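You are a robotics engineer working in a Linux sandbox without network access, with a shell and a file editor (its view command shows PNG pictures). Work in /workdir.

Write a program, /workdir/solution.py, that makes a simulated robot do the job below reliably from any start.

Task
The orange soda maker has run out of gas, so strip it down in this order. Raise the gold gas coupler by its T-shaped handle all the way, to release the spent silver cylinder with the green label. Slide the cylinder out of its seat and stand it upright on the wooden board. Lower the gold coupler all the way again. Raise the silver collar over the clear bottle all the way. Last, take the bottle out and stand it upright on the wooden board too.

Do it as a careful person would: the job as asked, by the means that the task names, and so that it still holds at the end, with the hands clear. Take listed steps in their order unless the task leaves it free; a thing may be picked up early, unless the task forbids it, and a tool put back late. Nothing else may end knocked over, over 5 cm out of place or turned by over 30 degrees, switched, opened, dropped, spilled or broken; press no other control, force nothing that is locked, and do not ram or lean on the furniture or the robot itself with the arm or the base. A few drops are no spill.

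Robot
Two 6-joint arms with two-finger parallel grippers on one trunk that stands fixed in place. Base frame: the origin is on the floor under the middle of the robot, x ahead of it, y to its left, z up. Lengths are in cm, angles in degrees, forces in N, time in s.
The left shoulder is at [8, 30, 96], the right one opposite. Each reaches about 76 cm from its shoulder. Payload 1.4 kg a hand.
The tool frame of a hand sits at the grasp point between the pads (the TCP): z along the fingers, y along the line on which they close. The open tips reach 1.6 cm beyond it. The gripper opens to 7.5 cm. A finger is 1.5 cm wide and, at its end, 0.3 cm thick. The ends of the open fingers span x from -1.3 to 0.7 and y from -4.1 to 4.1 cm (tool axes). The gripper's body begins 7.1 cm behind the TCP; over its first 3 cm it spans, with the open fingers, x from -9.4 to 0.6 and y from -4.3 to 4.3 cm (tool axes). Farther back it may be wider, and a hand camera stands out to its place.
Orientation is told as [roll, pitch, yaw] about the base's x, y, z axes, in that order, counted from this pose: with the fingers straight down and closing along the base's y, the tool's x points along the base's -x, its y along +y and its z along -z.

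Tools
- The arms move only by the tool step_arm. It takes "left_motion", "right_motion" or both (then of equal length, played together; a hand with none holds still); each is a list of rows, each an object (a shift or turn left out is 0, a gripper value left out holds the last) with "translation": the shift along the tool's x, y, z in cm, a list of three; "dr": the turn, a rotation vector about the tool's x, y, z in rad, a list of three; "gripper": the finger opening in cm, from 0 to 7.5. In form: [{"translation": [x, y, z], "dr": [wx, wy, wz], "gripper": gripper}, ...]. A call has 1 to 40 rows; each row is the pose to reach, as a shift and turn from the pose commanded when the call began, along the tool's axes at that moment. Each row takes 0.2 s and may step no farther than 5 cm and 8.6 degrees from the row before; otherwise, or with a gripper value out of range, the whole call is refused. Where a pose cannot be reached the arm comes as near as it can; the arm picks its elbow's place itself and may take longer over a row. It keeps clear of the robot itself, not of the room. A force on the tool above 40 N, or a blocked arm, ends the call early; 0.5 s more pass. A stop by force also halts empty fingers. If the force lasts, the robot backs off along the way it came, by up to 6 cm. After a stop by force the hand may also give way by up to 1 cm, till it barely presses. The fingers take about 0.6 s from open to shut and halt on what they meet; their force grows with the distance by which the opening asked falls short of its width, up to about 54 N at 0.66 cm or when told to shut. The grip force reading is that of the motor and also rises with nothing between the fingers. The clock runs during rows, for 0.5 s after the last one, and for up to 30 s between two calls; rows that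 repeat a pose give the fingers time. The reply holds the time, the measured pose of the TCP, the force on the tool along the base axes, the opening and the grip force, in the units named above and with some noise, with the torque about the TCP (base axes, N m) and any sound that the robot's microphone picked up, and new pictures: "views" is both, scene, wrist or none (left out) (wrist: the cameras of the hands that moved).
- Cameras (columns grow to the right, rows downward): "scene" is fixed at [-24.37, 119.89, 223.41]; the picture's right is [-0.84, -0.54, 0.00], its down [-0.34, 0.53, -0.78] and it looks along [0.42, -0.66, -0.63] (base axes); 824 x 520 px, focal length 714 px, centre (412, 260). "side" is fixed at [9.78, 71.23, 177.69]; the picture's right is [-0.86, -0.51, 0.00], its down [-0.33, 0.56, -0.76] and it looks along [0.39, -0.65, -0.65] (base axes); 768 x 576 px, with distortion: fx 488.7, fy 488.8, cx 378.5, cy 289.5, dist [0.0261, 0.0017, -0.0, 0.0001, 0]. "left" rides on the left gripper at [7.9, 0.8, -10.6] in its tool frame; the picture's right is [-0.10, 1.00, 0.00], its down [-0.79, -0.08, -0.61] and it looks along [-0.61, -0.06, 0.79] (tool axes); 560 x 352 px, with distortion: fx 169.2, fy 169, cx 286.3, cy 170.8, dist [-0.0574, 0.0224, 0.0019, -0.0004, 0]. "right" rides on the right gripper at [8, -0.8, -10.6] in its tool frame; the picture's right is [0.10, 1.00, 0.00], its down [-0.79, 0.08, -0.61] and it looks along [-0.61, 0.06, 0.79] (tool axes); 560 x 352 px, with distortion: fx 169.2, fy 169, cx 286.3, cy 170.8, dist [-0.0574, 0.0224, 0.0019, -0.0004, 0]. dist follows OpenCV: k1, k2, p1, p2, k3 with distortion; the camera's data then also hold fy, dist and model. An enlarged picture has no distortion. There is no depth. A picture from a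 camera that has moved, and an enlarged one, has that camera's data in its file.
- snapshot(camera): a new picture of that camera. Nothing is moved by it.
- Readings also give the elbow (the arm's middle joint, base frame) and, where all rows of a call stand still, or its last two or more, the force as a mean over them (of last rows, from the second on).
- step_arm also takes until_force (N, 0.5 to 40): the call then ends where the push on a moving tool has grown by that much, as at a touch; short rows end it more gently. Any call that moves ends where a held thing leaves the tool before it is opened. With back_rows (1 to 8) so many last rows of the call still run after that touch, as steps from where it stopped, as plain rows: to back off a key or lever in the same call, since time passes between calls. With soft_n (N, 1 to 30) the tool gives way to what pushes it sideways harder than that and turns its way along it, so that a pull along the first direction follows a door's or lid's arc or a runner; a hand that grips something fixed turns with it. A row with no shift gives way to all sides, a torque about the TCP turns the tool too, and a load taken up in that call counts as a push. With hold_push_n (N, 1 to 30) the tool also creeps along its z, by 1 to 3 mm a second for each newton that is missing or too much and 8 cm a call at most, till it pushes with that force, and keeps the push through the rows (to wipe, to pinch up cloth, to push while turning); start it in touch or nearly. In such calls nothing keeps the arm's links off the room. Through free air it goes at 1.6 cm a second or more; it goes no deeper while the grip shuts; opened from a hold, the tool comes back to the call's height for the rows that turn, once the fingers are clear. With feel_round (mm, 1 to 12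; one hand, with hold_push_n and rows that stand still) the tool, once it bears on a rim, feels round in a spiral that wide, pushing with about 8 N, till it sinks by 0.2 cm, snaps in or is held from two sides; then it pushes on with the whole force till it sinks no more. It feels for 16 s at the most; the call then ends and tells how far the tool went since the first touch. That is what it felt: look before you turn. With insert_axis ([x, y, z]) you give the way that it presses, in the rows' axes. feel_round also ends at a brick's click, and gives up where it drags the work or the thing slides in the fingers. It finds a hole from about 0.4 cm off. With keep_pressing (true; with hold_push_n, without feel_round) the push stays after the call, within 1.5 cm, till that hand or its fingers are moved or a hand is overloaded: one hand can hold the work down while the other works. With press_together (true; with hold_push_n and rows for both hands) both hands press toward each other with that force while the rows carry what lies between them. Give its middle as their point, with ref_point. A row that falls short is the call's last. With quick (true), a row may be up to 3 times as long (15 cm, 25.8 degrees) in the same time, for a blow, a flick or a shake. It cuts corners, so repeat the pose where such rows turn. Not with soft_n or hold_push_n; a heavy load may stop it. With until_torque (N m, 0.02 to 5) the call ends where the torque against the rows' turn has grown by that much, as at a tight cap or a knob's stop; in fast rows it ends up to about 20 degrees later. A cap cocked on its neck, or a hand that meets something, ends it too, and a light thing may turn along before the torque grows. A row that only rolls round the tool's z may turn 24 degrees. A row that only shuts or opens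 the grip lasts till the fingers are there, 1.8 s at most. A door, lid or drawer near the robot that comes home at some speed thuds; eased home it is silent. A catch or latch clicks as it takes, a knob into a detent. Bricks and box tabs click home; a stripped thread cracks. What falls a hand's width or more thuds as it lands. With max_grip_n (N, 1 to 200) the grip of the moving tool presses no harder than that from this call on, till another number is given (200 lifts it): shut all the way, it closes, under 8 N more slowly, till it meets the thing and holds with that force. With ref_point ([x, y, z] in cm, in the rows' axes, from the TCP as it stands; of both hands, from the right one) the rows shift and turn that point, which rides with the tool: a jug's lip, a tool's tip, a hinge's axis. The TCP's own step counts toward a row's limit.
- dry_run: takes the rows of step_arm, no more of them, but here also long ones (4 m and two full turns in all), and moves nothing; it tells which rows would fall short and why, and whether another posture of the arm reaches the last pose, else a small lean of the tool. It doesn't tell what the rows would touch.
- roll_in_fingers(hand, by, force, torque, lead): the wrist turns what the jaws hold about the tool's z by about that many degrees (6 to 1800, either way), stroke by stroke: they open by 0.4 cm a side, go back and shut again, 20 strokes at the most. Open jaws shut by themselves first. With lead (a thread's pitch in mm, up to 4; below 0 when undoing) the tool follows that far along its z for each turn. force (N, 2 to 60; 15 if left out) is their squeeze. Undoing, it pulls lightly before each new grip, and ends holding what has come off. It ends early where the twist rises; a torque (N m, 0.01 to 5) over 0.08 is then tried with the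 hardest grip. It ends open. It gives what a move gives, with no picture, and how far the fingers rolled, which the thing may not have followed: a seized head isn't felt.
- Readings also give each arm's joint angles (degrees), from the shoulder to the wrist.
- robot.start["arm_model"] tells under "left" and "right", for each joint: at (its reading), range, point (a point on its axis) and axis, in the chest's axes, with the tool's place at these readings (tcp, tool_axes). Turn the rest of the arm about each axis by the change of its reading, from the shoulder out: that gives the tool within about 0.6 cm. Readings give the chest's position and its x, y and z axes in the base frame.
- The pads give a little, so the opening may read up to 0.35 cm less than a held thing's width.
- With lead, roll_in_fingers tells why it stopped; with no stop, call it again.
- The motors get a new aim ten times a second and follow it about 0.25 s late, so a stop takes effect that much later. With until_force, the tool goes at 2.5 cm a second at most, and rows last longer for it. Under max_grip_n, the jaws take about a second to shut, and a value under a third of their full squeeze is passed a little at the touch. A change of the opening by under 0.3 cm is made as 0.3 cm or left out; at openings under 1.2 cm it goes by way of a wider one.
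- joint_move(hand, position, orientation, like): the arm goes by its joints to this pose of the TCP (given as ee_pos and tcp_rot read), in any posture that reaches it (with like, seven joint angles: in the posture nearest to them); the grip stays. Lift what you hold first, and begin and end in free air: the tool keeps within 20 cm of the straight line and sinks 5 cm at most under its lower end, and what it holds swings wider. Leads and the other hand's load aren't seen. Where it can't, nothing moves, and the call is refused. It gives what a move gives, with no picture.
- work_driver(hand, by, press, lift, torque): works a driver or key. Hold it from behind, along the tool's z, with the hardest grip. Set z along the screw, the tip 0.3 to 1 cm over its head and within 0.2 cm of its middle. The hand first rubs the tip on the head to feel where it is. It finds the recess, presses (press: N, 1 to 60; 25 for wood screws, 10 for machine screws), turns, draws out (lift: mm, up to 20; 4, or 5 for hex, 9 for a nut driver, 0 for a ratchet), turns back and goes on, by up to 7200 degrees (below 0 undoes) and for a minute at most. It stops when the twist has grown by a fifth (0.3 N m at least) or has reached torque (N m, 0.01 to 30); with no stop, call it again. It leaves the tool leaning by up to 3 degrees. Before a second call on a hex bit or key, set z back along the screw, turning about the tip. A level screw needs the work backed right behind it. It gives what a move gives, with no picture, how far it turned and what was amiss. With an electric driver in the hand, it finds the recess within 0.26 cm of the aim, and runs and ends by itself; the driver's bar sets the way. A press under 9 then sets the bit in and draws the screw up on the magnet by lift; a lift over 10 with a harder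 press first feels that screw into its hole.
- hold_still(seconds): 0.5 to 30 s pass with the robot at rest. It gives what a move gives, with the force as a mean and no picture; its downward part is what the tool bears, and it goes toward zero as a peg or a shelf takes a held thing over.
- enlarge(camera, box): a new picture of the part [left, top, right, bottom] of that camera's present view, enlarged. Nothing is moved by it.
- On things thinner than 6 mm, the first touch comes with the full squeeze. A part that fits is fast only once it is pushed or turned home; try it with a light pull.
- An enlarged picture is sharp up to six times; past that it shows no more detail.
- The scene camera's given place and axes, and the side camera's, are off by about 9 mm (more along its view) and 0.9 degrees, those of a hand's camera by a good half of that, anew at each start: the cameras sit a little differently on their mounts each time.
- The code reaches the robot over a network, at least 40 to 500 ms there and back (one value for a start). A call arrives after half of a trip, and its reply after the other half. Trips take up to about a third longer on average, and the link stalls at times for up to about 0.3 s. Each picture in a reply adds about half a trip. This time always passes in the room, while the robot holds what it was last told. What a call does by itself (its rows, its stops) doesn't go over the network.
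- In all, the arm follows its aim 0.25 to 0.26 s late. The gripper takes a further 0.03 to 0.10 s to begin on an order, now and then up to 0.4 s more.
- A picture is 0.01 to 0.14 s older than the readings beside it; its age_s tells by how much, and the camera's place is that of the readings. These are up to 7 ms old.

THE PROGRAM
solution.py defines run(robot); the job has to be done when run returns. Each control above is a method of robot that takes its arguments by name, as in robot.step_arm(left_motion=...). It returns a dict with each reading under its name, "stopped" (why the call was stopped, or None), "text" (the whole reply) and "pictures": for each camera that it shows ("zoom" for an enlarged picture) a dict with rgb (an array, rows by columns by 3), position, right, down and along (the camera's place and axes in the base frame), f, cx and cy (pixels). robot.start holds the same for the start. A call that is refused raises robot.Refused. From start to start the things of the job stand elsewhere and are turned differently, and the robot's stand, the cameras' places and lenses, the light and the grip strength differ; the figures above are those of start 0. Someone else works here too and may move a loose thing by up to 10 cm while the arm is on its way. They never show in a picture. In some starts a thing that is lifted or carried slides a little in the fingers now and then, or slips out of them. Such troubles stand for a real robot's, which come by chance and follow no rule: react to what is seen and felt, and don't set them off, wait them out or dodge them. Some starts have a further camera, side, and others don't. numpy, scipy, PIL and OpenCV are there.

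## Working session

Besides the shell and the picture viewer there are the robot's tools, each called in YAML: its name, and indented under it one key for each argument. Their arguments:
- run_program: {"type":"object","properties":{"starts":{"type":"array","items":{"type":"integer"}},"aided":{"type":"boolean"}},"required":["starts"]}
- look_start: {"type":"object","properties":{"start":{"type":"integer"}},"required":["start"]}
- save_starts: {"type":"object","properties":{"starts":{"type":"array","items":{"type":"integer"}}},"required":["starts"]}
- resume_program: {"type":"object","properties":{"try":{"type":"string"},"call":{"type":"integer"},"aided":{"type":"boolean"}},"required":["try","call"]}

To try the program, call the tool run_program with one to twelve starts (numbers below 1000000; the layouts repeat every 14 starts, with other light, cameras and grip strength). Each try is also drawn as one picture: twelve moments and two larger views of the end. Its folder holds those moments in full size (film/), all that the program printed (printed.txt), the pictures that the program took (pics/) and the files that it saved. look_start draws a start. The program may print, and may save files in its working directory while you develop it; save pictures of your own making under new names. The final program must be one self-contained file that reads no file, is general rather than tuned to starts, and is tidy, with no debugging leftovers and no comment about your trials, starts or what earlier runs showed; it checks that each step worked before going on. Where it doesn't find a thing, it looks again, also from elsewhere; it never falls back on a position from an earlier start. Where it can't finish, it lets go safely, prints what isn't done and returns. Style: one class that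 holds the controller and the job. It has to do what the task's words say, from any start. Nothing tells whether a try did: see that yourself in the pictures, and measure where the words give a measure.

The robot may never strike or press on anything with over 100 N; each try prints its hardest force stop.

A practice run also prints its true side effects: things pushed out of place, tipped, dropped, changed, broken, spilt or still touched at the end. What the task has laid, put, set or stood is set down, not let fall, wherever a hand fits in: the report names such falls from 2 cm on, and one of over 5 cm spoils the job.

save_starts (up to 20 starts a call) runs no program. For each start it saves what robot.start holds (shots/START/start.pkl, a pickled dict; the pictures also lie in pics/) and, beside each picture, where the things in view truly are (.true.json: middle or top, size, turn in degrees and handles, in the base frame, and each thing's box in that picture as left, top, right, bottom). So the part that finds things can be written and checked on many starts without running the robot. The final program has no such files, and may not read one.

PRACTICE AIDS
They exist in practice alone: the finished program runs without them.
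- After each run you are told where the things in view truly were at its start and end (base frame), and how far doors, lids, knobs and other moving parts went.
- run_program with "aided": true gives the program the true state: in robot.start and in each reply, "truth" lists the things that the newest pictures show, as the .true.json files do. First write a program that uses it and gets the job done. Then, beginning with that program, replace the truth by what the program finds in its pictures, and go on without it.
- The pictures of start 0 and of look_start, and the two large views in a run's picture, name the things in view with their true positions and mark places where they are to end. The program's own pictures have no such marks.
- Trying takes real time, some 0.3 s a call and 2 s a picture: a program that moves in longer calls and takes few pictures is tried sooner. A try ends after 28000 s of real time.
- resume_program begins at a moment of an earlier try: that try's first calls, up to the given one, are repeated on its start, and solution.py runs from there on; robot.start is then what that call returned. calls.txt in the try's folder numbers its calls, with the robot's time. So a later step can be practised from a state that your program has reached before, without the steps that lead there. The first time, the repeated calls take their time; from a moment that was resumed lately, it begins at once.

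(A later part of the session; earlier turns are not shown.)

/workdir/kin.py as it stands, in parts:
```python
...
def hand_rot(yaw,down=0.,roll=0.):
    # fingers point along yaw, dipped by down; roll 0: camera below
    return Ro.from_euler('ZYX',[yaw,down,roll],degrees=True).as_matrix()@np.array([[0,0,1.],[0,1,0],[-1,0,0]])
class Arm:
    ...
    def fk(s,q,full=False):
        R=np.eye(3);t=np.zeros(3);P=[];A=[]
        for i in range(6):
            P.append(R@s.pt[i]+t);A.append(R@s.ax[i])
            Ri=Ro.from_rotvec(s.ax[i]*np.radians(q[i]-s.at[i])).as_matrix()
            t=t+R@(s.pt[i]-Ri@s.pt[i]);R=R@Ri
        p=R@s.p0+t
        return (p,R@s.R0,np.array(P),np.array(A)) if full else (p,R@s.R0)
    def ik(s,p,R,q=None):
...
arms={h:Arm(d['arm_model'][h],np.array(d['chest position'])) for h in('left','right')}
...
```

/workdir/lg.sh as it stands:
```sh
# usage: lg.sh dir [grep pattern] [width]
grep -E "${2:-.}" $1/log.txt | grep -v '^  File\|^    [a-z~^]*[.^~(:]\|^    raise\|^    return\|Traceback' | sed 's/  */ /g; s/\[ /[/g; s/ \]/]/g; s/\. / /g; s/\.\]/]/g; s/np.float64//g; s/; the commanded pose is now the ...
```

run_program:
  starts: [0,2,3,5,6,7,8,9]
  aided: true

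```text
start 0: the program ran to its end; ended at 391 s after 201 calls; force stops 0; side effects: none; picture: runs/023_start0/film.png
truly, at the start (base frame, cm): gas coupler middle [60.7, -12.5, 121.3], slid to -0.0 (shut 0.0, open 5.2); gas cylinder middle [63.0, -12.5, 106.2], turned 180.0 degrees; wooden board middle [61.5, 29.6, 92.1], turned 94.0 degrees; soda maker collar middle [63.0, 3.4, 116.6], slid to 4.5 (shut 0.0, open 4.5); soda bottle middle [63.0, 2.2, 103.8], turned 180.0 degrees; dish cloth middle [58.2, -48.2, 91.1], its own corners [[48.8, -38.4, 91.1], [48.3, -57.1, 91.1], [67.1, -57.7, 91.1], [67.6, -39.1, 91.1]], 100% lying open; cutlery drawer middle [70.7, 28.0, 77.1], slid to 0.0 (shut 0.0, open 41.0); candle drawer middle [70.4, -37.0, 76.9], slid to 0.0 (shut 0.0, open 41.0); ice drawer middle [73.0, -38.0, 95.5], slid to 0.0 (shut 0.0, open 14.0); ice button middle [67.5, -32.0, 113.0], slid to -0.0 (shut 0.0, open 0.2); milk jug middle [65.3, 57.1, 96.0], turned -80.0 degrees; soda maker middle [63.0, -4.0, 109.5], turned 180.0 degrees; wrapping drawer middle [70.7, 28.0, 61.2], slid to 0.0 (shut 0.0, open 41.0); ice maker middle [84.0, -38.0, 104.5], turned -90.0 degrees
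truly, at the end (base frame, cm): gas coupler middle [61.1, -12.8, 121.3], slid to 0.01 (shut 0.0, open 5.2); gas cylinder middle [64.9, 37.6, 106.8], turned -156.0 degrees; wooden board middle [61.5, 29.6, 92.1], turned 94.0 degrees; soda maker collar middle [63.4, 3.1, 121.1], slid to 0.01 (shut 0.0, open 4.5); soda bottle middle [58.1, 21.7, 104.4], turned -179.0 degrees; dish cloth middle [58.2, -48.2, 91.1], its own corners [[48.8, -38.4, 91.1], [48.3, -57.1, 91.1], [67.1, -57.7, 91.1], [67.6, -39.1, 91.1]], 100% lying open; ice button middle [67.5, -32.0, 113.0], slid to -0.0 (shut 0.0, open 0.2)
truly, parts that move: gas coupler slides from 0 (shut) to 52 (open) mm: -0 at the start, -0 to 52 on the way, 0.1 at the end; soda maker collar slides from 0 (shut) to 45 (open) mm: 45 at the start, 0 to 45 on the way, 0.1 at the end; cutlery drawer slides from 0 (shut) to 410 (open) mm: 0 at the start, 0 to 0 on the way, 0 at the end; candle drawer slides from 0 (shut) to 410 (open) mm: 0 at the start, 0 to 0 on the way, 0 at the end; ice drawer slides from 0 (shut) to 140 (open) mm: 0 at the start, 0 to 0 on the way, 0 at the end; ice button slides from 0 (shut) to 2 (open) mm: -0 at the start, -0 to -0 on the way, -0 at the end; wrapping drawer slides from 0 (shut) to 410 (open) mm: 0 at the start, 0 to 0 on the way, 0 at the end; fizz button slides from 0 (shut) to 2 (open) mm: -0 at the start, -0 to -0 on the way, -0 at the end

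start 2: the program ran to its end; ended at 353 s after 191 calls; force stops 0; side effects: none; picture: runs/023_start2/film.png
truly, at the start (base frame, cm): gas coupler middle [60.7, -17.5, 121.3], slid to -0.0 (shut 0.0, open 5.2); gas cylinder middle [63.0, -17.5, 106.2], turned 180.0 degrees; wooden board middle [63.0, 23.4, 92.1], turned 2.0 degrees; soda maker collar middle [63.0, -1.6, 116.6], slid to 4.5 (shut 0.0, open 4.5); soda bottle middle [63.0, -2.8, 103.8], turned 180.0 degrees; dish cloth middle [58.2, -53.2, 91.1], its own corners [[48.8, -43.4, 91.1], [48.3, -62.1, 91.1], [67.1, -62.7, 91.1], [67.6, -44.1, 91.1]], 100% lying open; candle drawer middle [70.4, -42.0, 76.9], slid to 0.0 (shut 0.0, open 41.0); ice drawer middle [73.0, -43.0, 95.5], slid to 0.0 (shut 0.0, open 14.0); ice button middle [67.5, -37.0, 113.0], slid to -0.0 (shut 0.0, open 0.2); soda maker middle [63.0, -9.0, 109.5], turned 180.0 degrees; cutlery drawer middle [70.7, 23.0, 77.1], slid to 0.0 (shut 0.0, open 41.0); milk jug middle [65.3, 52.1, 96.0], turned -80.0 degrees
truly, at the end (base frame, cm): gas coupler middle [61.5, -18.0, 121.3], slid to -0.0 (shut 0.0, open 5.2); gas cylinder middle [68.6, 30.4, 106.8], turned -160.0 degrees; wooden board middle [63.0, 23.4, 92.1], turned 1.0 degrees; soda maker collar middle [63.1, -1.9, 121.1], slid to 0.04 (shut 0.0, open 4.5); soda bottle middle [61.6, -2.1, 103.8], turned 180.0 degrees; soda maker middle [63.4, -9.4, 109.5], turned -178.0 degrees; fizz button middle [63.2, -4.4, 128.3], slid to -0.0 (shut 0.0, open 0.2); old filter cartridge middle [83.0, -8.0, 116.9], turned -90.0 degrees; water filter middle [83.5, -8.0, 106.0], turned -90.0 degrees; ice button middle [67.5, -37.0, 113.0], slid to -0.0 (shut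 0.0, open 0.2); new filter cartridge middle [89.0, 4.5, 96.7], turned -90.0 degrees; dish cloth middle [58.2, -53.2, 91.1], its own corners [[48.8, -43.4, 91.1], [48.3, -62.1, 91.1], [67.1, -62.7, 91.1], [67.6, -44.1, 91.1]], 100% lying open; water jug middle [90.6, 11.2, 98.5], turned -70.0 degrees; ice drawer middle [73.0, -43.0, 95.5], slid to 0.0 (shut 0.0, open 14.0)
truly, parts that move: gas coupler slides from 0 (shut) to 52 (open) mm: -0 at the start, -0 to 52 on the way, -0 at the end; soda maker collar slides from 0 (shut) to 45 (open) mm: 45 at the start, 0 to 45 on the way, 0.4 at the end; candle drawer slides from 0 (shut) to 410 (open) mm: 0 at the start, 0 to 0 on the way, 0 at the end; ice drawer slides from 0 (shut) to 140 (open) mm: 0 at the start, 0 to 0 on the way, 0 at the end; ice button slides from 0 (shut) to 2 (open) mm: -0 at the start, -0 to -0 on the way, -0 at the end; cutlery drawer slides from 0 (shut) to 410 (open) mm: 0 at the start, 0 to 0 on the way, 0 at the end; fizz button slides from 0 (shut) to 2 (open) mm: -0 at the start, -0 to -0 on the way, -0 at the end

start 3: the program ran to its end; ended at 77 s after 44 calls; force stops 0; side effects: none; picture: runs/023_start3/film.png
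truly, at the start (base frame, cm): gas coupler middle [60.7, -17.5, 121.3], slid to -0.0 (shut 0.0, open 5.2); gas cylinder middle [63.0, -17.5, 106.2], turned 180.0 degrees; wooden board middle [62.1, 24.8, 92.1], turned -180.0 degrees; soda maker collar middle [63.0, -1.6, 116.6], slid to 4.5 (shut 0.0, open 4.5); soda bottle middle [63.0, -2.8, 103.8], turned 180.0 degrees; dish cloth middle [58.2, -53.2, 91.1], its own corners [[48.8, -43.4, 91.1], [48.3, -62.1, 91.1], [67.1, -62.7, 91.1], [67.6, -44.1, 91.1]], 100% lying open; candle drawer middle [70.4, -42.0, 76.9], slid to 0.0 (shut 0.0, open 41.0); ice drawer middle [73.0, -43.0, 95.5], slid to 0.0 (shut 0.0, open 14.0); ice button middle [67.5, -37.0, 113.0], slid to -0.0 (shut 0.0, open 0.2); soda maker middle [63.0, -9.0, 109.5], turned 180.0 degrees; cutlery drawer middle [70.7, 23.0, 77.1], slid to 0.0 (shut 0.0, open 41.0); milk jug middle [65.3, 52.1, 96.0], turned -80.0 degrees
truly, at the end (base frame, cm): gas coupler middle [60.3, -17.5, 123.7], slid to 2.42 (shut 0.0, open 5.2); gas cylinder middle [62.6, -17.6, 106.2], turned 179.0 degrees; wooden board middle [62.1, 24.8, 92.1], turned -180.0 degrees; soda maker collar middle [62.9, -1.6, 116.6], slid to 4.5 (shut 0.0, open 4.5); soda bottle middle [62.9, -2.9, 103.8], turned 179.0 degrees; ice button middle [67.5, -37.0, 113.0], slid to -0.0 (shut 0.0, open 0.2); soda maker middle [62.8, -9.1, 109.5], turned 179.0 degrees; dish cloth middle [58.2, -53.2, 91.1], its own corners [[48.8, -43.4, 91.1], [48.3, -62.1, 91.1], [67.1, -62.7, 91.1], [67.6, -44.1, 91.1]], 100% lying open; fizz button middle [62.9, -4.1, 128.3], slid to -0.0 (shut 0.0, open 0.2); ice drawer middle [73.0, -43.0, 95.5], slid to 0.0 (shut 0.0, open 14.0); ice maker middle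 [84.0, -43.0, 104.5], turned -90.0 degrees; milk jug middle [65.3, 52.1, 96.0], turned -80.0 degrees
truly, parts that move: gas coupler slides from 0 (shut) to 52 (open) mm: -0 at the start, -0 to 24.2 on the way, 24.2 at the end; soda maker collar slides from 0 (shut) to 45 (open) mm: 45 at the start, 45 to 45 on the way, 45 at the end; candle drawer slides from 0 (shut) to 410 (open) mm: 0 at the start, 0 to 0 on the way, 0 at the end; ice drawer slides from 0 (shut) to 140 (open) mm: 0 at the start, 0 to 0 on the way, 0 at the end; ice button slides from 0 (shut) to 2 (open) mm: -0 at the start, -0 to -0 on the way, -0 at the end; cutlery drawer slides from 0 (shut) to 410 (open) mm: 0 at the start, 0 to 0 on the way, 0 at the end; fizz button slides from 0 (shut) to 2 (open) mm: -0 at the start, -0 to -0 on the way, -0 at the end

start 5: the program ran to its end; ended at 134 s after 78 calls; force stops 0; side effects: none; picture: runs/023_start5/film.png
truly, at the start (base frame, cm): gas coupler middle [60.7, -12.5, 121.3], slid to -0.0 (shut 0.0, open 5.2); gas cylinder middle [63.0, -12.5, 106.2], turned 180.0 degrees; wooden board middle [63.3, 30.1, 92.1], turned 87.0 degrees; soda maker collar middle [63.0, 3.4, 116.6], slid to 4.5 (shut 0.0, open 4.5); soda bottle middle [63.0, 2.2, 103.8], turned 180.0 degrees; dish cloth middle [58.2, -48.2, 91.1], its own corners [[48.8, -38.4, 91.1], [48.3, -57.1, 91.1], [67.1, -57.7, 91.1], [67.6, -39.1, 91.1]], 100% lying open; cutlery drawer middle [70.7, 28.0, 77.1], slid to 0.0 (shut 0.0, open 41.0); candle drawer middle [70.4, -37.0, 76.9], slid to 0.0 (shut 0.0, open 41.0); ice drawer middle [73.0, -38.0, 95.5], slid to 0.0 (shut 0.0, open 14.0); ice button middle [67.5, -32.0, 113.0], slid to -0.0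 (shut 0.0, open 0.2); milk jug middle [65.3, 57.1, 96.0], turned -80.0 degrees; wrapping drawer middle [70.7, 28.0, 61.2], slid to 0.0 (shut 0.0, open 41.0); soda maker middle [63.0, -4.0, 109.5], turned 180.0 degrees; ice maker middle [84.0, -38.0, 104.5], turned -90.0 degrees
truly, at the end (base frame, cm): gas coupler middle [60.1, -12.9, 126.4], slid to 5.19 (shut 0.0, open 5.2); gas cylinder middle [50.5, 2.8, 104.6], turned -176.0 degrees; wooden board middle [63.3, 30.1, 92.1], turned 87.0 degrees; soda maker collar middle [63.0, 2.9, 116.6], slid to 4.5 (shut 0.0, open 4.5); soda bottle middle [63.0, 1.7, 103.8], turned 178.0 degrees; soda maker middle [62.8, -4.5, 109.5], turned 178.0 degrees; fizz button middle [62.9, 0.5, 128.3], slid to -0.0 (shut 0.0, open 0.2); ice button middle [67.5, -32.0, 113.0], slid to -0.0 (shut 0.0, open 0.2); dish cloth middle [58.2, -48.2, 91.1], its own corners [[48.8, -38.4, 91.1], [48.3, -57.1, 91.1], [67.1, -57.7, 91.1], [67.6, -39.1, 91.1]], 100% lying open; cutlery drawer middle [70.7, 28.0, 77.1], slid to 0.0 (shut 0.0, open 41.0)
truly, parts that move: gas coupler slides from 0 (shut) to 52 (open) mm: -0 at the start, -0 to 52 on the way, 51.9 at the end; soda maker collar slides from 0 (shut) to 45 (open) mm: 45 at the start, 45 to 45 on the way, 45 at the end; cutlery drawer slides from 0 (shut) to 410 (open) mm: 0 at the start, 0 to 0 on the way, 0 at the end; candle drawer slides from 0 (shut) to 410 (open) mm: 0 at the start, 0 to 0 on the way, 0 at the end; ice drawer slides from 0 (shut) to 140 (open) mm: 0 at the start, 0 to 0 on the way, 0 at the end; ice button slides from 0 (shut) to 2 (open) mm: -0 at the start, -0 to -0 on the way, -0 at the end; wrapping drawer slides from 0 (shut) to 410 (open) mm: 0 at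 the start, 0 to 0 on the way, 0 at the end; fizz button slides from 0 (shut) to 2 (open) mm: -0 at the start, -0 to -0 on the way, -0 at the end

start 6: the program ran to its end; ended at 73 s after 46 calls; force stops 0; side effects: none; picture: runs/023_start6/film.png
truly, at the start (base frame, cm): gas coupler middle [60.7, -17.5, 121.3], slid to -0.0 (shut 0.0, open 5.2); gas cylinder middle [63.0, -17.5, 106.2], turned 180.0 degrees; wooden board middle [61.6, 24.7, 92.1], turned -177.0 degrees; soda maker collar middle [63.0, -1.6, 116.6], slid to 4.5 (shut 0.0, open 4.5); soda bottle middle [63.0, -2.8, 103.8], turned 180.0 degrees; dish cloth middle [58.2, -53.2, 91.1], its own corners [[48.8, -43.4, 91.1], [48.3, -62.1, 91.1], [67.1, -62.7, 91.1], [67.6, -44.1, 91.1]], 100% lying open; candle drawer middle [70.4, -42.0, 76.9], slid to 0.0 (shut 0.0, open 41.0); ice drawer middle [73.0, -43.0, 95.5], slid to 0.0 (shut 0.0, open 14.0); ice button middle [67.5, -37.0, 113.0], slid to -0.0 (shut 0.0, open 0.2); soda maker middle [63.0, -9.0, 109.5], turned 180.0 degrees; milk jug middle [65.3, 52.1, 96.0], turned -80.0 degrees; cutlery drawer middle [70.7, 23.0, 77.1], slid to 0.0 (shut 0.0, open 41.0)
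truly, at the end (base frame, cm): gas coupler middle [60.7, -17.6, 123.0], slid to 1.8 (shut 0.0, open 5.2); gas cylinder middle [63.0, -17.6, 106.2], turned -180.0 degrees; wooden board middle [61.6, 24.7, 92.1], turned -177.0 degrees; soda maker collar middle [63.0, -1.7, 116.6], slid to 4.5 (shut 0.0, open 4.5); soda bottle middle [63.0, -2.9, 103.8], turned -180.0 degrees; ice button middle [67.5, -37.0, 113.0], slid to -0.0 (shut 0.0, open 0.2); soda maker middle [63.0, -9.1, 109.5], turned -180.0 degrees; dish cloth middle [58.2, -53.2, 91.1], its own corners [[48.8, -43.4, 91.1], [48.3, -62.1, 91.1], [67.1, -62.7, 91.1], [67.6, -44.1, 91.1]], 100% lying open; fizz button middle [63.0, -4.1, 128.3], slid to -0.0 (shut 0.0, open 0.2); ice drawer middle [73.0, -43.0, 95.5], slid to 0.0 (shut 0.0, open 14.0); ice maker middle [84.0, -43.0, 104.5], turned -90.0 degrees
truly, parts that move: gas coupler slides from 0 (shut) to 52 (open) mm: -0 at the start, -0 to 18 on the way, 18 at the end; soda maker collar slides from 0 (shut) to 45 (open) mm: 45 at the start, 45 to 45 on the way, 45 at the end; candle drawer slides from 0 (shut) to 410 (open) mm: 0 at the start, 0 to 0 on the way, 0 at the end; ice drawer slides from 0 (shut) to 140 (open) mm: 0 at the start, 0 to 0 on the way, 0 at the end; ice button slides from 0 (shut) to 2 (open) mm: -0 at the start, -0 to -0 on the way, -0 at the end; cutlery drawer slides from 0 (shut) to 410 (open) mm: 0 at the start, 0 to 0 on the way, 0 at the end; fizz button slides from 0 (shut) to 2 (open) mm: -0 at the start, -0 to -0 on the way, -0 at the end

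start 7: the program ran to its end; ended at 80 s after 43 calls; force stops 0; side effects: none; picture: runs/023_start7/film.png
truly, at the start (base frame, cm): gas coupler middle [60.7, -17.5, 121.3], slid to -0.0 (shut 0.0, open 5.2); gas cylinder middle [63.0, -17.5, 106.2], turned 180.0 degrees; wooden board middle [62.2, 28.1, 92.1], turned 179.0 degrees; soda maker collar middle [63.0, -1.6, 116.6], slid to 4.5 (shut 0.0, open 4.5); soda bottle middle [63.0, -2.8, 103.8], turned 180.0 degrees; dish cloth middle [58.2, -53.2, 91.1], its own corners [[48.8, -43.4, 91.1], [48.3, -62.1, 91.1], [67.1, -62.7, 91.1], [67.6, -44.1, 91.1]], 100% lying open; candle drawer middle [70.4, -42.0, 76.9], slid to 0.0 (shut 0.0, open 41.0); ice drawer middle [73.0, -43.0, 95.5], slid to 0.0 (shut 0.0, open 14.0); ice button middle [67.5, -37.0, 113.0], slid to -0.0 (shut 0.0, open 0.2); soda maker middle [63.0, -9.0, 109.5], turned 180.0 degrees; milk jug middle [65.3, 52.1, 96.0], turned -80.0 degrees; cutlery drawer middle [70.7, 23.0, 77.1], slid to 0.0 (shut 0.0, open 41.0)
truly, at the end (base frame, cm): gas coupler middle [60.7, -17.7, 121.8], slid to 0.55 (shut 0.0, open 5.2); gas cylinder middle [63.0, -17.7, 106.2], turned -180.0 degrees; wooden board middle [62.2, 28.1, 92.1], turned 179.0 degrees; soda maker collar middle [63.0, -1.7, 116.6], slid to 4.5 (shut 0.0, open 4.5); soda bottle middle [63.0, -3.0, 103.8], turned -180.0 degrees; ice button middle [67.5, -37.0, 113.0], slid to -0.0 (shut 0.0, open 0.2); soda maker middle [63.0, -9.2, 109.5], turned -180.0 degrees; dish cloth middle [58.2, -53.2, 91.1], its own corners [[48.8, -43.4, 91.1], [48.3, -62.1, 91.1], [67.1, -62.7, 91.1], [67.6, -44.1, 91.1]], 100% lying open; fizz button middle [63.0, -4.2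, 128.3], slid to -0.0 (shut 0.0, open 0.2); ice drawer middle [73.0, -43.0, 95.5], slid to 0.0 (shut 0.0, open 14.0); ice maker middle [84.0, -43.0, 104.5], turned -90.0 degrees; milk jug middle [65.3, 52.1, 96.0], turned -80.0 degrees
truly, parts that move: gas coupler slides from 0 (shut) to 52 (open) mm: -0 at the start, -0 to 5.5 on the way, 5.5 at the end; soda maker collar slides from 0 (shut) to 45 (open) mm: 45 at the start, 45 to 45 on the way, 45 at the end; candle drawer slides from 0 (shut) to 410 (open) mm: 0 at the start, 0 to 0 on the way, 0 at the end; ice drawer slides from 0 (shut) to 140 (open) mm: 0 at the start, 0 to 0 on the way, 0 at the end; ice button slides from 0 (shut) to 2 (open) mm: -0 at the start, -0 to -0 on the way, -0 at the end; cutlery drawer slides from 0 (shut) to 410 (open) mm: 0 at the start, 0 to 0 on the way, 0 at the end; fizz button slides from 0 (shut) to 2 (open) mm: -0 at the start, -0 to -0 on the way, -0 at the end

start 8: the program ran to its end; ended at 145 s after 78 calls; force stops 0; side effects: none; picture: runs/023_start8/film.png
truly, at the start (base frame, cm): gas coupler middle [60.7, -22.5, 121.3], slid to -0.0 (shut 0.0, open 5.2); gas cylinder middle [63.0, -22.5, 106.2], turned 180.0 degrees; wooden board middle [60.6, 20.7, 92.1], turned -90.0 degrees; soda maker collar middle [63.0, -6.6, 116.6], slid to 4.5 (shut 0.0, open 4.5); soda bottle middle [63.0, -7.8, 103.8], turned 180.0 degrees; milk jug middle [65.3, 47.1, 96.0], turned -80.0 degrees; dish cloth middle [58.2, -58.2, 91.1], its own corners [[48.8, -48.4, 91.1], [48.3, -67.1, 91.1], [67.1, -67.7, 91.1], [67.6, -49.1, 91.1]], 100% lying open; cutlery drawer middle [70.7, 18.0, 77.1], slid to 0.0 (shut 0.0, open 41.0); soda maker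 middle [63.0, -14.0, 109.5], turned 180.0 degrees; candle drawer middle [70.4, -47.0, 76.9], slid to 0.0 (shut 0.0, open 41.0); ice drawer middle [73.0, -48.0, 95.5], slid to 0.0 (shut 0.0, open 14.0); ice button middle [67.5, -42.0, 113.0], slid to -0.0 (shut 0.0, open 0.2); wrapping drawer middle [70.7, 18.0, 61.2], slid to 0.0 (shut 0.0, open 41.0)
truly, at the end (base frame, cm): gas coupler middle [60.5, -23.3, 126.4], slid to 5.19 (shut 0.0, open 5.2); gas cylinder middle [51.2, -7.6, 104.6], turned -163.0 degrees; wooden board middle [60.6, 20.7, 92.1], turned -90.0 degrees; soda maker collar middle [63.0, -7.4, 116.6], slid to 4.5 (shut 0.0, open 4.5); soda bottle middle [63.0, -8.6, 103.8], turned 179.0 degrees; ice button middle [67.5, -42.0, 113.0], slid to -0.0 (shut 0.0, open 0.2); soda maker middle [62.9, -14.8, 109.5], turned 179.0 degrees; milk jug middle [65.3, 47.1, 96.0], turned -80.0 degrees; dish cloth middle [58.2, -58.2, 91.1], its own corners [[48.8, -48.4, 91.1], [48.3, -67.1, 91.1], [67.1, -67.7, 91.1], [67.6, -49.1, 91.1]], 100% lying open; fizz button middle [63.0, -9.8, 128.3], slid to -0.0 (shut 0.0, open 0.2)
truly, parts that move: gas coupler slides from 0 (shut) to 52 (open) mm: -0 at the start, -0 to 52 on the way, 51.9 at the end; soda maker collar slides from 0 (shut) to 45 (open) mm: 45 at the start, 45 to 45 on the way, 45 at the end; cutlery drawer slides from 0 (shut) to 410 (open) mm: 0 at the start, 0 to 0 on the way, 0 at the end; candle drawer slides from 0 (shut) to 410 (open) mm: 0 at the start, 0 to 0 on the way, 0 at the end; ice drawer slides from 0 (shut) to 140 (open) mm: 0 at the start, 0 to 0 on the way, 0 at the end; ice button slides from 0 (shut) to 2 (open) mm: -0 at the start, -0 to -0 on the way, -0 at the end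; wrapping drawer slides from 0 (shut) to 410 (open) mm: 0 at the start, 0 to 0 on the way, 0 at the end; fizz button slides from 0 (shut) to 2 (open) mm: -0 at the start, -0 to -0 on the way, -0 at the end

start 9: the program ran to its end; ended at 147 s after 84 calls; force stops 0; side effects: none; picture: runs/023_start9/film.png
truly, at the start (base frame, cm): gas coupler middle [50.7, -17.5, 121.3], slid to -0.0 (shut 0.0, open 5.2); gas cylinder middle [53.0, -17.5, 106.2], turned 180.0 degrees; wooden board middle [52.9, 25.5, 92.1], turned 89.0 degrees; soda maker collar middle [53.0, -1.6, 116.6], slid to 4.5 (shut 0.0, open 4.5); soda bottle middle [53.0, -2.8, 103.8], turned 180.0 degrees; dish cloth middle [48.2, -53.2, 91.1], its own corners [[38.8, -43.4, 91.1], [38.3, -62.1, 91.1], [57.1, -62.7, 91.1], [57.6, -44.1, 91.1]], 100% lying open; cutlery drawer middle [60.7, 23.0, 77.1], slid to 0.0 (shut 0.0, open 41.0); candle drawer middle [60.4, -42.0, 76.9], slid to 0.0 (shut 0.0, open 41.0); milk jug middle [55.3, 52.1, 96.0], turned -80.0 degrees; ice drawer middle [63.0, -43.0, 95.5], slid to 0.0 (shut 0.0, open 14.0); ice button middle [57.5, -37.0, 113.0], slid to -0.0 (shut 0.0, open 0.2); soda maker middle [53.0, -9.0, 109.5], turned 180.0 degrees; wrapping drawer middle [60.7, 23.0, 61.2], slid to 0.0 (shut 0.0, open 41.0); ice maker middle [74.0, -43.0, 104.5], turned -90.0 degrees
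truly, at the end (base frame, cm): gas coupler middle [50.3, -17.8, 126.4], slid to 5.2 (shut 0.0, open 5.2); gas cylinder middle [41.1, -1.9, 104.6], turned -175.0 degrees; wooden board middle [52.9, 25.5, 92.1], turned 89.0 degrees; soda maker collar middle [52.8, -1.9, 116.6], slid to 4.5 (shut 0.0, open 4.5); soda bottle middle [52.8, -3.1, 103.8], turned 179.0 degrees; soda maker middle [52.7, -9.3, 109.5], turned 179.0 degrees; ice button middle [57.5, -37.0, 113.0], slid to -0.0 (shut 0.0, open 0.2); fizz button middle [52.8, -4.3, 128.3], slid to -0.0 (shut 0.0, open 0.2); dish cloth middle [48.2, -53.2, 91.1], its own corners [[38.8, -43.4, 91.1], [38.3, -62.1, 91.1], [57.1, -62.7, 91.1], [57.6, -44.1, 91.1]], 100% lying open; cutlery drawer middle [60.7, 23.0, 77.1], slid to 0.0 (shut 0.0, open 41.0); ice drawer middle [63.0, -43.0, 95.5], slid to 0.0 (shut 0.0, open 14.0); old filter cartridge middle [73.0, -8.0, 116.9], turned -90.0 degrees; water filter middle [73.5, -8.0, 106.0], turned -90.0 degrees; new filter cartridge middle [79.0, 4.5, 96.7], turned -90.0 degrees; water jug middle [80.6, 11.2, 98.5], turned -70.0 degrees; ice maker middle [74.0, -43.0, 104.5], turned -90.0 degrees
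truly, parts that move: gas coupler slides from 0 (shut) to 52 (open) mm: -0 at the start, -0 to 52 on the way, 52 at the end; soda maker collar slides from 0 (shut) to 45 (open) mm: 45 at the start, 45 to 45 on the way, 45 at the end; cutlery drawer slides from 0 (shut) to 410 (open) mm: 0 at the start, 0 to 0 on the way, 0 at the end; candle drawer slides from 0 (shut) to 410 (open) mm: 0 at the start, 0 to 0 on the way, 0 at the end; ice drawer slides from 0 (shut) to 140 (open) mm: 0 at the start, 0 to 0 on the way, 0 at the end; ice button slides from 0 (shut) to 2 (open) mm: -0 at the start, -0 to -0 on the way, -0 at the end; wrapping drawer slides from 0 (shut) to 410 (open) mm: 0 at the start, 0 to 0 on the way, 0 at the end; fizz button slides from 0 (shut) to 2 (open) mm: -0 at the start, -0 to -0 on the way, -0 at the end
```

```bash
cd /workdir && for s in 2 5 8 9; do echo == $s; sh lg.sh runs/023_start$s '^[^0-9]|!!' 170 | tail -6; done; for s in 3 6 7; do echo == $s; sh lg.sh runs/023_start$s '.' 150 | sed -n '/>> drive/,/done drive/p' | grep -v '^[0-9]* [0-9]*s l' | cut -c1-175; done
```

```text
== 2
!! setback in hop stopped in row 5 (left hand): the held thing left the tool
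!! setback in hover stopped in row 5 (left hand): the held thing left the tool
 ~~~~~~~~~~~~~~^^
 ~^^^^^^^^^^^^
 ~^^^^^^^^^^^^
<run_path>.Setback: stopped in row 5 (left hand): the held thing left the tool
== 5
!! setback in pick the cylinder does not stand where it was
 ~~~~~~~~~~~~~~^^
 ~^^^^^^^^^^^^
 ~^^^^^^^^^^^^
 ~^^^^^^^^^^^^
<run_path>.Setback: the cylinder does not stand where it was
== 8
 done release | m[62.9 -14.8]t0 y-1 cp 5.19 col 4.5 cyl[-11.7 7.2 -0]t0 bot[0.1 6.2 1.5]t0
 fit074_13 share 0.33 moved [-0.9 0.2 -0.3] [-0.1 -0.4 0.1] 0.2s
 ~~~~~~~~~~~~~~^^
 ~~~~~~~~~~~~~~~~~~^^^^^^^^^
 view = self.locate("left", 1.5, 3.0)
<run_path>.Setback: the left hand's camera does not see the machine where it was
== 9
!! setback in pick the cylinder does not stand where it was
 ~~~~~~~~~~~~~~^^
 ~^^^^^^^^^^^^
 ~^^^^^^^^^^^^
 ~^^^^^^^^^^^^
<run_path>.Setback: the cylinder does not stand where it was
== 3
>> drive right 5.2 left @25
26 39s r n11 [-4.4 -8.5 30.1] [55 0 -90] lag [-0.5 -0.1 2] F[5 0 0] w1.15 | m[63 -9]t0 y0 cp 0.01 col 4.5 cyl[0 -8.5 1.6]t0 bot[0 6.2 1.5]t0
27 42s r n11 [-4.3 -8.6 30.1] [54 1 -90] lag [-0.5 -0.1 2.1] F[4 0 -1] w1.15 | m[63 -9]t0 y0 cp 0.01 col 4.5 cyl[0 -8.5 1.6]t0 bot[0 6.2 1.5]t0
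28 45s r n11 [-4.3 -8.6 30.1] [54 0 -90] lag [-0.5 -0.1 2.2] F[5 0 0] w1.15 | m[63 -9]t0 y0 cp 0.02 col 4.5 cyl[0 -8.5 1.6]t0 bot[0 6.2 1.5]t0
29 48s r n11 [-4.4 -8.5 30.1] [55 1 -90] lag [-0.5 -0.2 2.1] F[3 0 0] w1.15 | m[63 -9]t0 y0 cp 0.02 col 4.5 cyl[-0.1 -8.5 1.6]t0 bot[0 6.2 1.5]t0
30 51s r n11 [-4.4 -8.6 30.3] [54 1 -90] lag [-0.4 -0.1 1.9] F[4 1 1] w1.15 | m[63 -9]t0 y0 cp 0.24 col 4.5 cyl[-0.1 -8.5 1.6]t0 bot[0 6.2 1.5]t0
31 54s r n11 [-4.3 -8.6 30.6] [54 0 -90] lag [-0.5 -0.1 1.8] F[6 0 0] w1.15 | m[63 -9]t0 y0 cp 0.56 col 4.5 cyl[0 -8.5 1.6]t0 bot[0 6.2 1.5]t0
32 57s r n13 [-4.4 -8.6 31.2] [54 0 -90] lag [-0.5 -0.1 1.6] F[-1 2 -2] w1.15 | m[63 -9]t0 y0 cp 1.14 col 4.5 cyl[-0.1 -8.5 1.6]t0 bot[0 6.2 1.5]t0
33 60s r n19 [-4.6 -8.6 32.5] [54 3 -91] lag [-0.3 -0.1 0.8] F[-5 0 -9] w1.22 !! stopped in row 11 (left hand): the arm was blocked | m[62.8 -9.1]t0 y
34 61s r n1 [-4.6 -8.6 32.5] [53 3 -91] lag [-0.1 0 0] F[-1 0 -2] w1.22 | m[62.8 -9.1]t0 y-1 cp 2.42 col 4.5 cyl[-0.2 -8.5 1.6]t0 bot[0.1 6.2 1.7]t0
 done drive | m[62.8 -9.1]t0 y-1 cp 2.42 col 4.5 cyl[-0.2 -8.5 1.6]t0 bot[0.1 6.2 1.7]t0
== 6
>> drive right 5.2 left @28
29 40s r n11 [-4.3 -8.7 30] [55 1 -90] lag [-0.5 -0.1 2] F[4 0 0] w1.15 | m[63 -9]t0 y0 cp 0.01 col 4.5 cyl[0 -8.5 1.6]t0 bot[0 6.2 1.5]t0
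30 43s r n11 [-4.3 -8.7 30] [54 1 -90] lag [-0.5 -0.1 2.1] F[1 0 1] w1.15 | m[63 -9]t0 y0 cp 0.01 col 4.5 cyl[0.1 -8.5 1.6]t0 bot[0 6.2 1.5]t0
31 46s r n11 [-4.3 -8.6 30] [54 1 -90] lag [-0.5 -0.1 2.1] F[3 0 0] w1.15 | m[63 -9]t0 y0 cp 0.02 col 4.5 cyl[0.1 -8.5 1.6]t0 bot[0 6.2 1.5]t0
32 48s r n11 [-4.3 -8.6 30] [54 1 -90] lag [-0.5 -0.2 2.2] F[4 0 1] w1.15 | m[63.1 -9.1]t0 y0 cp 0.02 col 4.5 cyl[0 -8.5 1.6]t0 bot[-0.1 6.2 1.5]t0
33 52s r n11 [-4.3 -8.7 30.2] [54 0 -91] lag [-0.5 -0.1 2] F[14 1 2] w1.15 | m[63.1 -9.1]t0 y0 cp 0.16 col 4.5 cyl[0 -8.5 1.6]t0 bot[-0.1 6.2 1.5]t0
34 54s r n11 [-4.2 -8.8 30.8] [54 0 -90] lag [-0.6 0 1.5] F[7 0 3] w1.15 | m[63.1 -9.1]t0 y0 cp 0.83 col 4.5 cyl[0.1 -8.5 1.6]t0 bot[-0.1 6.2 1.5]t0
35 57s r n12 [-4.4 -8.8 31.8] [53 3 -90] lag [-0.4 0 1.2] F[-4 1 -6] w1.22 !! stopped in row 9 (left hand): the arm was blocked | m[63 -9.1]t0 y0 cp 1
36 57s r n1 [-4.4 -8.8 31.8] [53 3 -90] lag [-0 0 0.1] F[-3 1 -3] w1.19 | m[63 -9.1]t0 y0 cp 1.8 col 4.5 cyl[0 -8.5 1.6]t0 bot[0 6.2 1.5]t0
 done drive | m[63 -9.1]t0 y0 cp 1.8 col 4.5 cyl[0 -8.5 1.6]t0 bot[0 6.2 1.5]t0
== 7
>> drive right 5.2 left @25
26 44s r n12 [-4.2 -8.6 30.1] [55 0 -91] lag [-0.5 -0.1 2] F[6 1 2] w1.16 | m[63 -9]t0 y0 cp 0.01 col 4.5 cyl[0 -8.5 1.6]t0 bot[0 6.2 1.5]t0
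27 47s r n11 [-4.2 -8.6 30.1] [55 0 -90] lag [-0.5 -0.1 2.1] F[4 0 0] w1.16 | m[63 -9]t0 y0 cp 0.01 col 4.5 cyl[0 -8.5 1.6]t0 bot[0 6.2 1.5]t0
28 50s r n11 [-4.2 -8.7 30.1] [55 1 -90] lag [-0.6 -0 2.1] F[4 0 0] w1.16 | m[63 -9.1]t0 y0 cp 0.02 col 4.5 cyl[0.1 -8.5 1.6]t0 bot[0 6.2 1.5]t0
29 53s r n11 [-4.1 -8.7 30.1] [54 0 -91] lag [-0.6 0 2.1] F[3 0 2] w1.16 | m[63.1 -9.1]t0 y0 cp 0.03 col 4.5 cyl[0 -8.5 1.6]t0 bot[-0.1 6.2 1.5]t0
30 56s r n11 [-4.1 -8.8 30.1] [54 1 -90] lag [-0.6 0.1 2.1] F[5 2 0] w1.16 | m[63.1 -9.1]t0 y1 cp 0.03 col 4.5 cyl[0.1 -8.5 1.6]t0 bot[-0.1 6.2 1.5]t0
31 59s r n11 [-4.1 -8.8 30.3] [54 0 -91] lag [-0.6 0.1 1.9] F[8 1 2] w1.16 | m[63.1 -9.1]t0 y0 cp 0.25 col 4.5 cyl[0 -8.5 1.6]t0 bot[-0.1 6.2 1.5]t0
32 62s r n17 [-4.2 -8.7 30.6] [54 3 -91] lag [-0.5 0 1.8] F[-5 1 -8] w1.20 !! stopped in row 10 (left hand): the arm was blocked | m[63 -9.2]t0 y0 cp 
33 63s r n1 [-4.2 -8.7 30.6] [54 3 -91] lag [-0 -0 0.1] F[-4 0 -4] w1.20 | m[63 -9.2]t0 y0 cp 0.55 col 4.5 cyl[0 -8.5 1.6]t0 bot[0 6.2 1.7]t0
 done drive | m[63 -9.2]t0 y0 cp 0.55 col 4.5 cyl[0 -8.5 1.6]t0 bot[0 6.2 1.7]t0
```

```bash
cd /workdir && cat > t9.py <<'EOF'
from kin import *
np.set_printoptions(precision=1,suppress=True,linewidth=170)
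K=np.array([80,80,80,40,10,10.])
def C(name,h,p,R,F):
    q,e=arms[h].ik(np.array(p,float),R); pc,Rc,P,A=arms[h].fk(q,True)
    J=np.cross(A,pc-P)/100; dq=np.degrees(J@F/K); qa=q+dq
    pa=arms[h].fk(qa)[0]
    print(name,'lag %.1f'%np.linalg.norm(pa-pc),(pa-pc),'q',q.round(),'dq',dq,'tau',J@F)
cp=np.array([-1.9,-6,29.8])/29.8; co=np.array([2.5,15.4,27])/27
for f in (21,24,27): C('helperL %d'%f,'left',[59.8,-10.75,103.5],hand_rot(0),-f*cp-[0,0,2])
for f in (24,27): C('coupler %d'%f,'right',[58.6,-17.5,122],hand_rot(55,0,-90),f*cp)
for f in (27,30): C('helperR %d'%f,'right',[54.8,-10.75,103.5],hand_rot(0),-f*co-[0,0,2])
for f in (27,30): C('collar55 %d'%f,'left',[58,3.4,120],hand_rot(-55,0,90),f*co)
print(arms['left'].lim)
EOF
python t9.py; for s in 3 6 7; do sh lg.sh runs/023_start$s '.' 120 | sed -n '/>> drive/,/done drive/p' | grep  '^[0-9]* [0-9]*s l' | tail -3; done; sh lg.sh runs/022_start1 '.' 150 | sed -n '/>> drive left/,/done drive/p' | grep  '^[0-9]* [0-9]*s l' 
```

```text
helperL 21 lag 19.1 [ -0.9   5.5 -18.3] q [ 48.  52.  61. -23. 138.  -0.] dq [-2.  10.5  7.3  6.3  4.  -1.1] tau [-2.8 14.6 10.2  4.4  0.7 -0.2]
helperL 24 lag 21.5 [ -1.4   6.5 -20.4] q [ 48.  52.  61. -23. 138.  -0.] dq [-2.3 11.8  8.3  7.1  4.6 -1.2] tau [-3.2 16.5 11.5  5.   0.8 -0.2]
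helperL 27 lag 23.9 [ -1.9   7.6 -22.5] q [ 48.  52.  61. -23. 138.  -0.] dq [-2.6 13.2  9.2  7.9  5.2 -1.4] tau [-3.6 18.5 12.9  5.5  0.9 -0.2]
coupler 24 lag 18.4 [-6.5 -2.2 17. ] q [  2.  11.  93. -14.  37. -90.] dq [-1.7 -9.1 -7.9 -7.2  2.7 -6. ] tau [ -2.4 -12.7 -11.1  -5.    0.5  -1.1]
coupler 27 lag 20.7 [-7.8 -2.5 19. ] q [  2.  11.  93. -14.  37. -90.] dq [ -1.9 -10.2  -8.9  -8.1   3.   -6.8] tau [ -2.6 -14.3 -12.5  -5.6   0.5  -1.2]
helperR 27 lag 21.0 [ -5.2 -11.5 -16.7] q [ 31.  15. 121. -46. 121.   0.] dq [-5.   9.8 10.2  9.6 14.7 -3.9] tau [-7.  13.7 14.3  6.7  2.6 -0.7]
helperR 30 lag 23.0 [ -6.2 -12.9 -18. ] q [ 31.  15. 121. -46. 121.   0.] dq [-5.6 10.8 11.3 10.6 16.3 -4.3] tau [-7.8 15.1 15.7  7.4  2.8 -0.8]
collar55 27 lag 26.2 [-5.2 11.9 22.7] q [ 22.  16.  91. -17.  57. -90.] dq [ -6.2 -11.4  -9.4  -9.2  13.2  -6.8] tau [ -8.7 -16.  -13.2  -6.4   2.3  -1.2]
collar55 30 lag 29.1 [-6.5 13.3 25. ] q [ 22.  16.  91. -17.  57. -90.] dq [ -6.9 -12.7 -10.5 -10.2  14.6  -7.6] tau [ -9.6 -17.8 -14.6  -7.1   2.6  -1.3]
[[-148.  173.]
 [ -88.  118.]
 [   2.  175.]
 [ -88.   88.]
 [   2.  178.]
 [-118.  118.]]
32 57s l n13 [-3 -1.9 12.3] [1 -2 0] lag [0 0.6 -4.1] F[-2 0 2] w5.28 | m[63 -9]t0 y0 cp 1.14 col 4.5 cyl[-0.1 -8.5 1.6]
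33 60s l n19 [-3.1 -1.9 12.3] [0 -6 0] lag [0.2 0.7 -4.1] F[-10 10 0] w5.31 !! stopped in row 11 (left hand): the arm wa
34 61s l n1 [-3.1 -2 12.3] [1 -6 0] lag [0 0 -0] F[-11 11 0] w5.28 | m[62.8 -9.1]t0 y-1 cp 2.42 col 4.5 cyl[-0.2 -8.5 1.
34 54s l n11 [-3 -1.7 12.1] [0 -2 0] lag [-0 0.7 -4] F[-9 10 2] w5.29 | m[63.1 -9.1]t0 y0 cp 0.83 col 4.5 cyl[0.1 -8.5 1
35 57s l n12 [-3 -1.7 12.2] [0 -5 0] lag [0 0.6 -4] F[-11 11 0] w5.29 !! stopped in row 9 (left hand): the arm was block
36 57s l n1 [-3.1 -1.8 12.2] [0 -5 0] lag [0.1 0.1 -0] F[-9 10 0] w5.29 | m[63 -9.1]t0 y0 cp 1.8 col 4.5 cyl[0 -8.5 1.6]
31 59s l n11 [-3 -1.9 12.4] [0 -3 0] lag [-0.2 0.8 -4.2] F[-5 6 2] w5.28 | m[63.1 -9.1]t0 y0 cp 0.25 col 4.5 cyl[0 -8.5 
32 62s l n17 [-3 -1.9 12.5] [-1 -5 0] lag [-0.1 0.8 -4.3] F[-12 11 1] w5.30 !! stopped in row 10 (left hand): the arm wa
33 63s l n1 [-3 -1.9 12.5] [-1 -5 0] lag [0 0 -0] F[-11 10 0] w5.28 | m[63 -9.2]t0 y0 cp 0.55 col 4.5 cyl[0 -8.5 1.6]t0 
155 303s l n11 [0.2 13.1 25.6] [-67 1 90] lag [0.1 0.7 2.3] F[5 -2 0] w1.17 | m[57.9 -9.6]t0 y1 cp -0.0 col 4.5 cyl[9.8 41.5 2.2]t0 bot[-0.1 6.2 1.5]t
156 306s l n11 [0.2 13.1 25.6] [-67 1 90] lag [0.1 0.8 2.4] F[5 -4 2] w1.17 | m[57.9 -9.6]t0 y1 cp -0.0 col 4.49 cyl[9.8 41.5 2.2]t0 bot[-0.1 6.2 1.5]
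157 310s l n11 [0.2 13.1 25.6] [-67 1 90] lag [0.1 0.8 2.4] F[3 -4 0] w1.17 | m[57.9 -9.7]t0 y1 cp -0.0 col 4.49 cyl[9.8 41.6 2.2]t0 bot[-0.1 6.2 1.5]
158 313s l n11 [0 13 25.6] [-67 1 90] lag [0.3 0.8 2.4] F[9 -5 1] w1.17 | m[57.9 -9.8]t0 y2 cp -0.0 col 4.48 cyl[9.8 41.7 2.2]t0 bot[-0.2 6.2 1.5]t0
159 316s l n11 [0 13 25.6] [-67 2 90] lag [0.3 0.9 2.4] F[-4 -1 0] w1.17 | m[57.9 -9.8]t0 y2 cp -0.0 col 4.47 cyl[9.8 41.7 2.2]t0 bot[-0.2 6.2 1.5]t0
160 319s l n11 [-0 12.9 25.6] [-67 1 90] lag [0.3 0.9 2.4] F[-2 0 1] w1.17 | m[57.9 -9.8]t0 y2 cp -0.0 col 4.44 cyl[9.8 41.7 2.2]t0 bot[-0.2 6.2 1.5]t
161 324s l n19 [-0.1 12.9 26.3] [-67 1 90] lag [0.4 0.9 1.7] F[2 -4 0] w1.17 | m[57.9 -9.9]t0 y2 cp -0.0 col 3.77 cyl[9.8 41.8 2.2]t0 bot[-0.2 6.2 1.5
162 329s l n19 [-0.2 12.9 27.8] [-67 0 90] lag [0.5 0.9 0.9] F[1 -4 4] w1.17 | m[57.9 -9.9]t0 y3 cp -0.0 col 2.14 cyl[9.8 41.8 2.2]t0 bot[-0.3 6.2 1.5
163 334s l n19 [-0.3 13 29] [-67 0 90] lag [0.6 0.9 1.2] F[3 -4 4] w1.17 | m[57.8 -9.9]t0 y3 cp -0.0 col 0.96 cyl[9.9 41.8 2.2]t0 bot[-0.3 6.2 1.5]t0
164 338s l n19 [-0.3 13 30] [-67 1 90] lag [0.5 0.9 1.4] F[-1 -2 2] w1.17 | m[57.8 -9.8]t0 y3 cp -0.0 col 0.0 cyl[9.9 41.7 2.2]t0 bot[-0.3 6.1 1.5]t0
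165 340s l n3 [-0.4 12.9 30] [-68 1 90] lag [0.1 0.1 0.1] F[-2 1 -2] w1.17 | m[57.8 -9.8]t0 y3 cp -0.0 col 0.0 cyl[9.9 41.7 2.2]t0 bot[-0.3 6.1 1.5]t0
```

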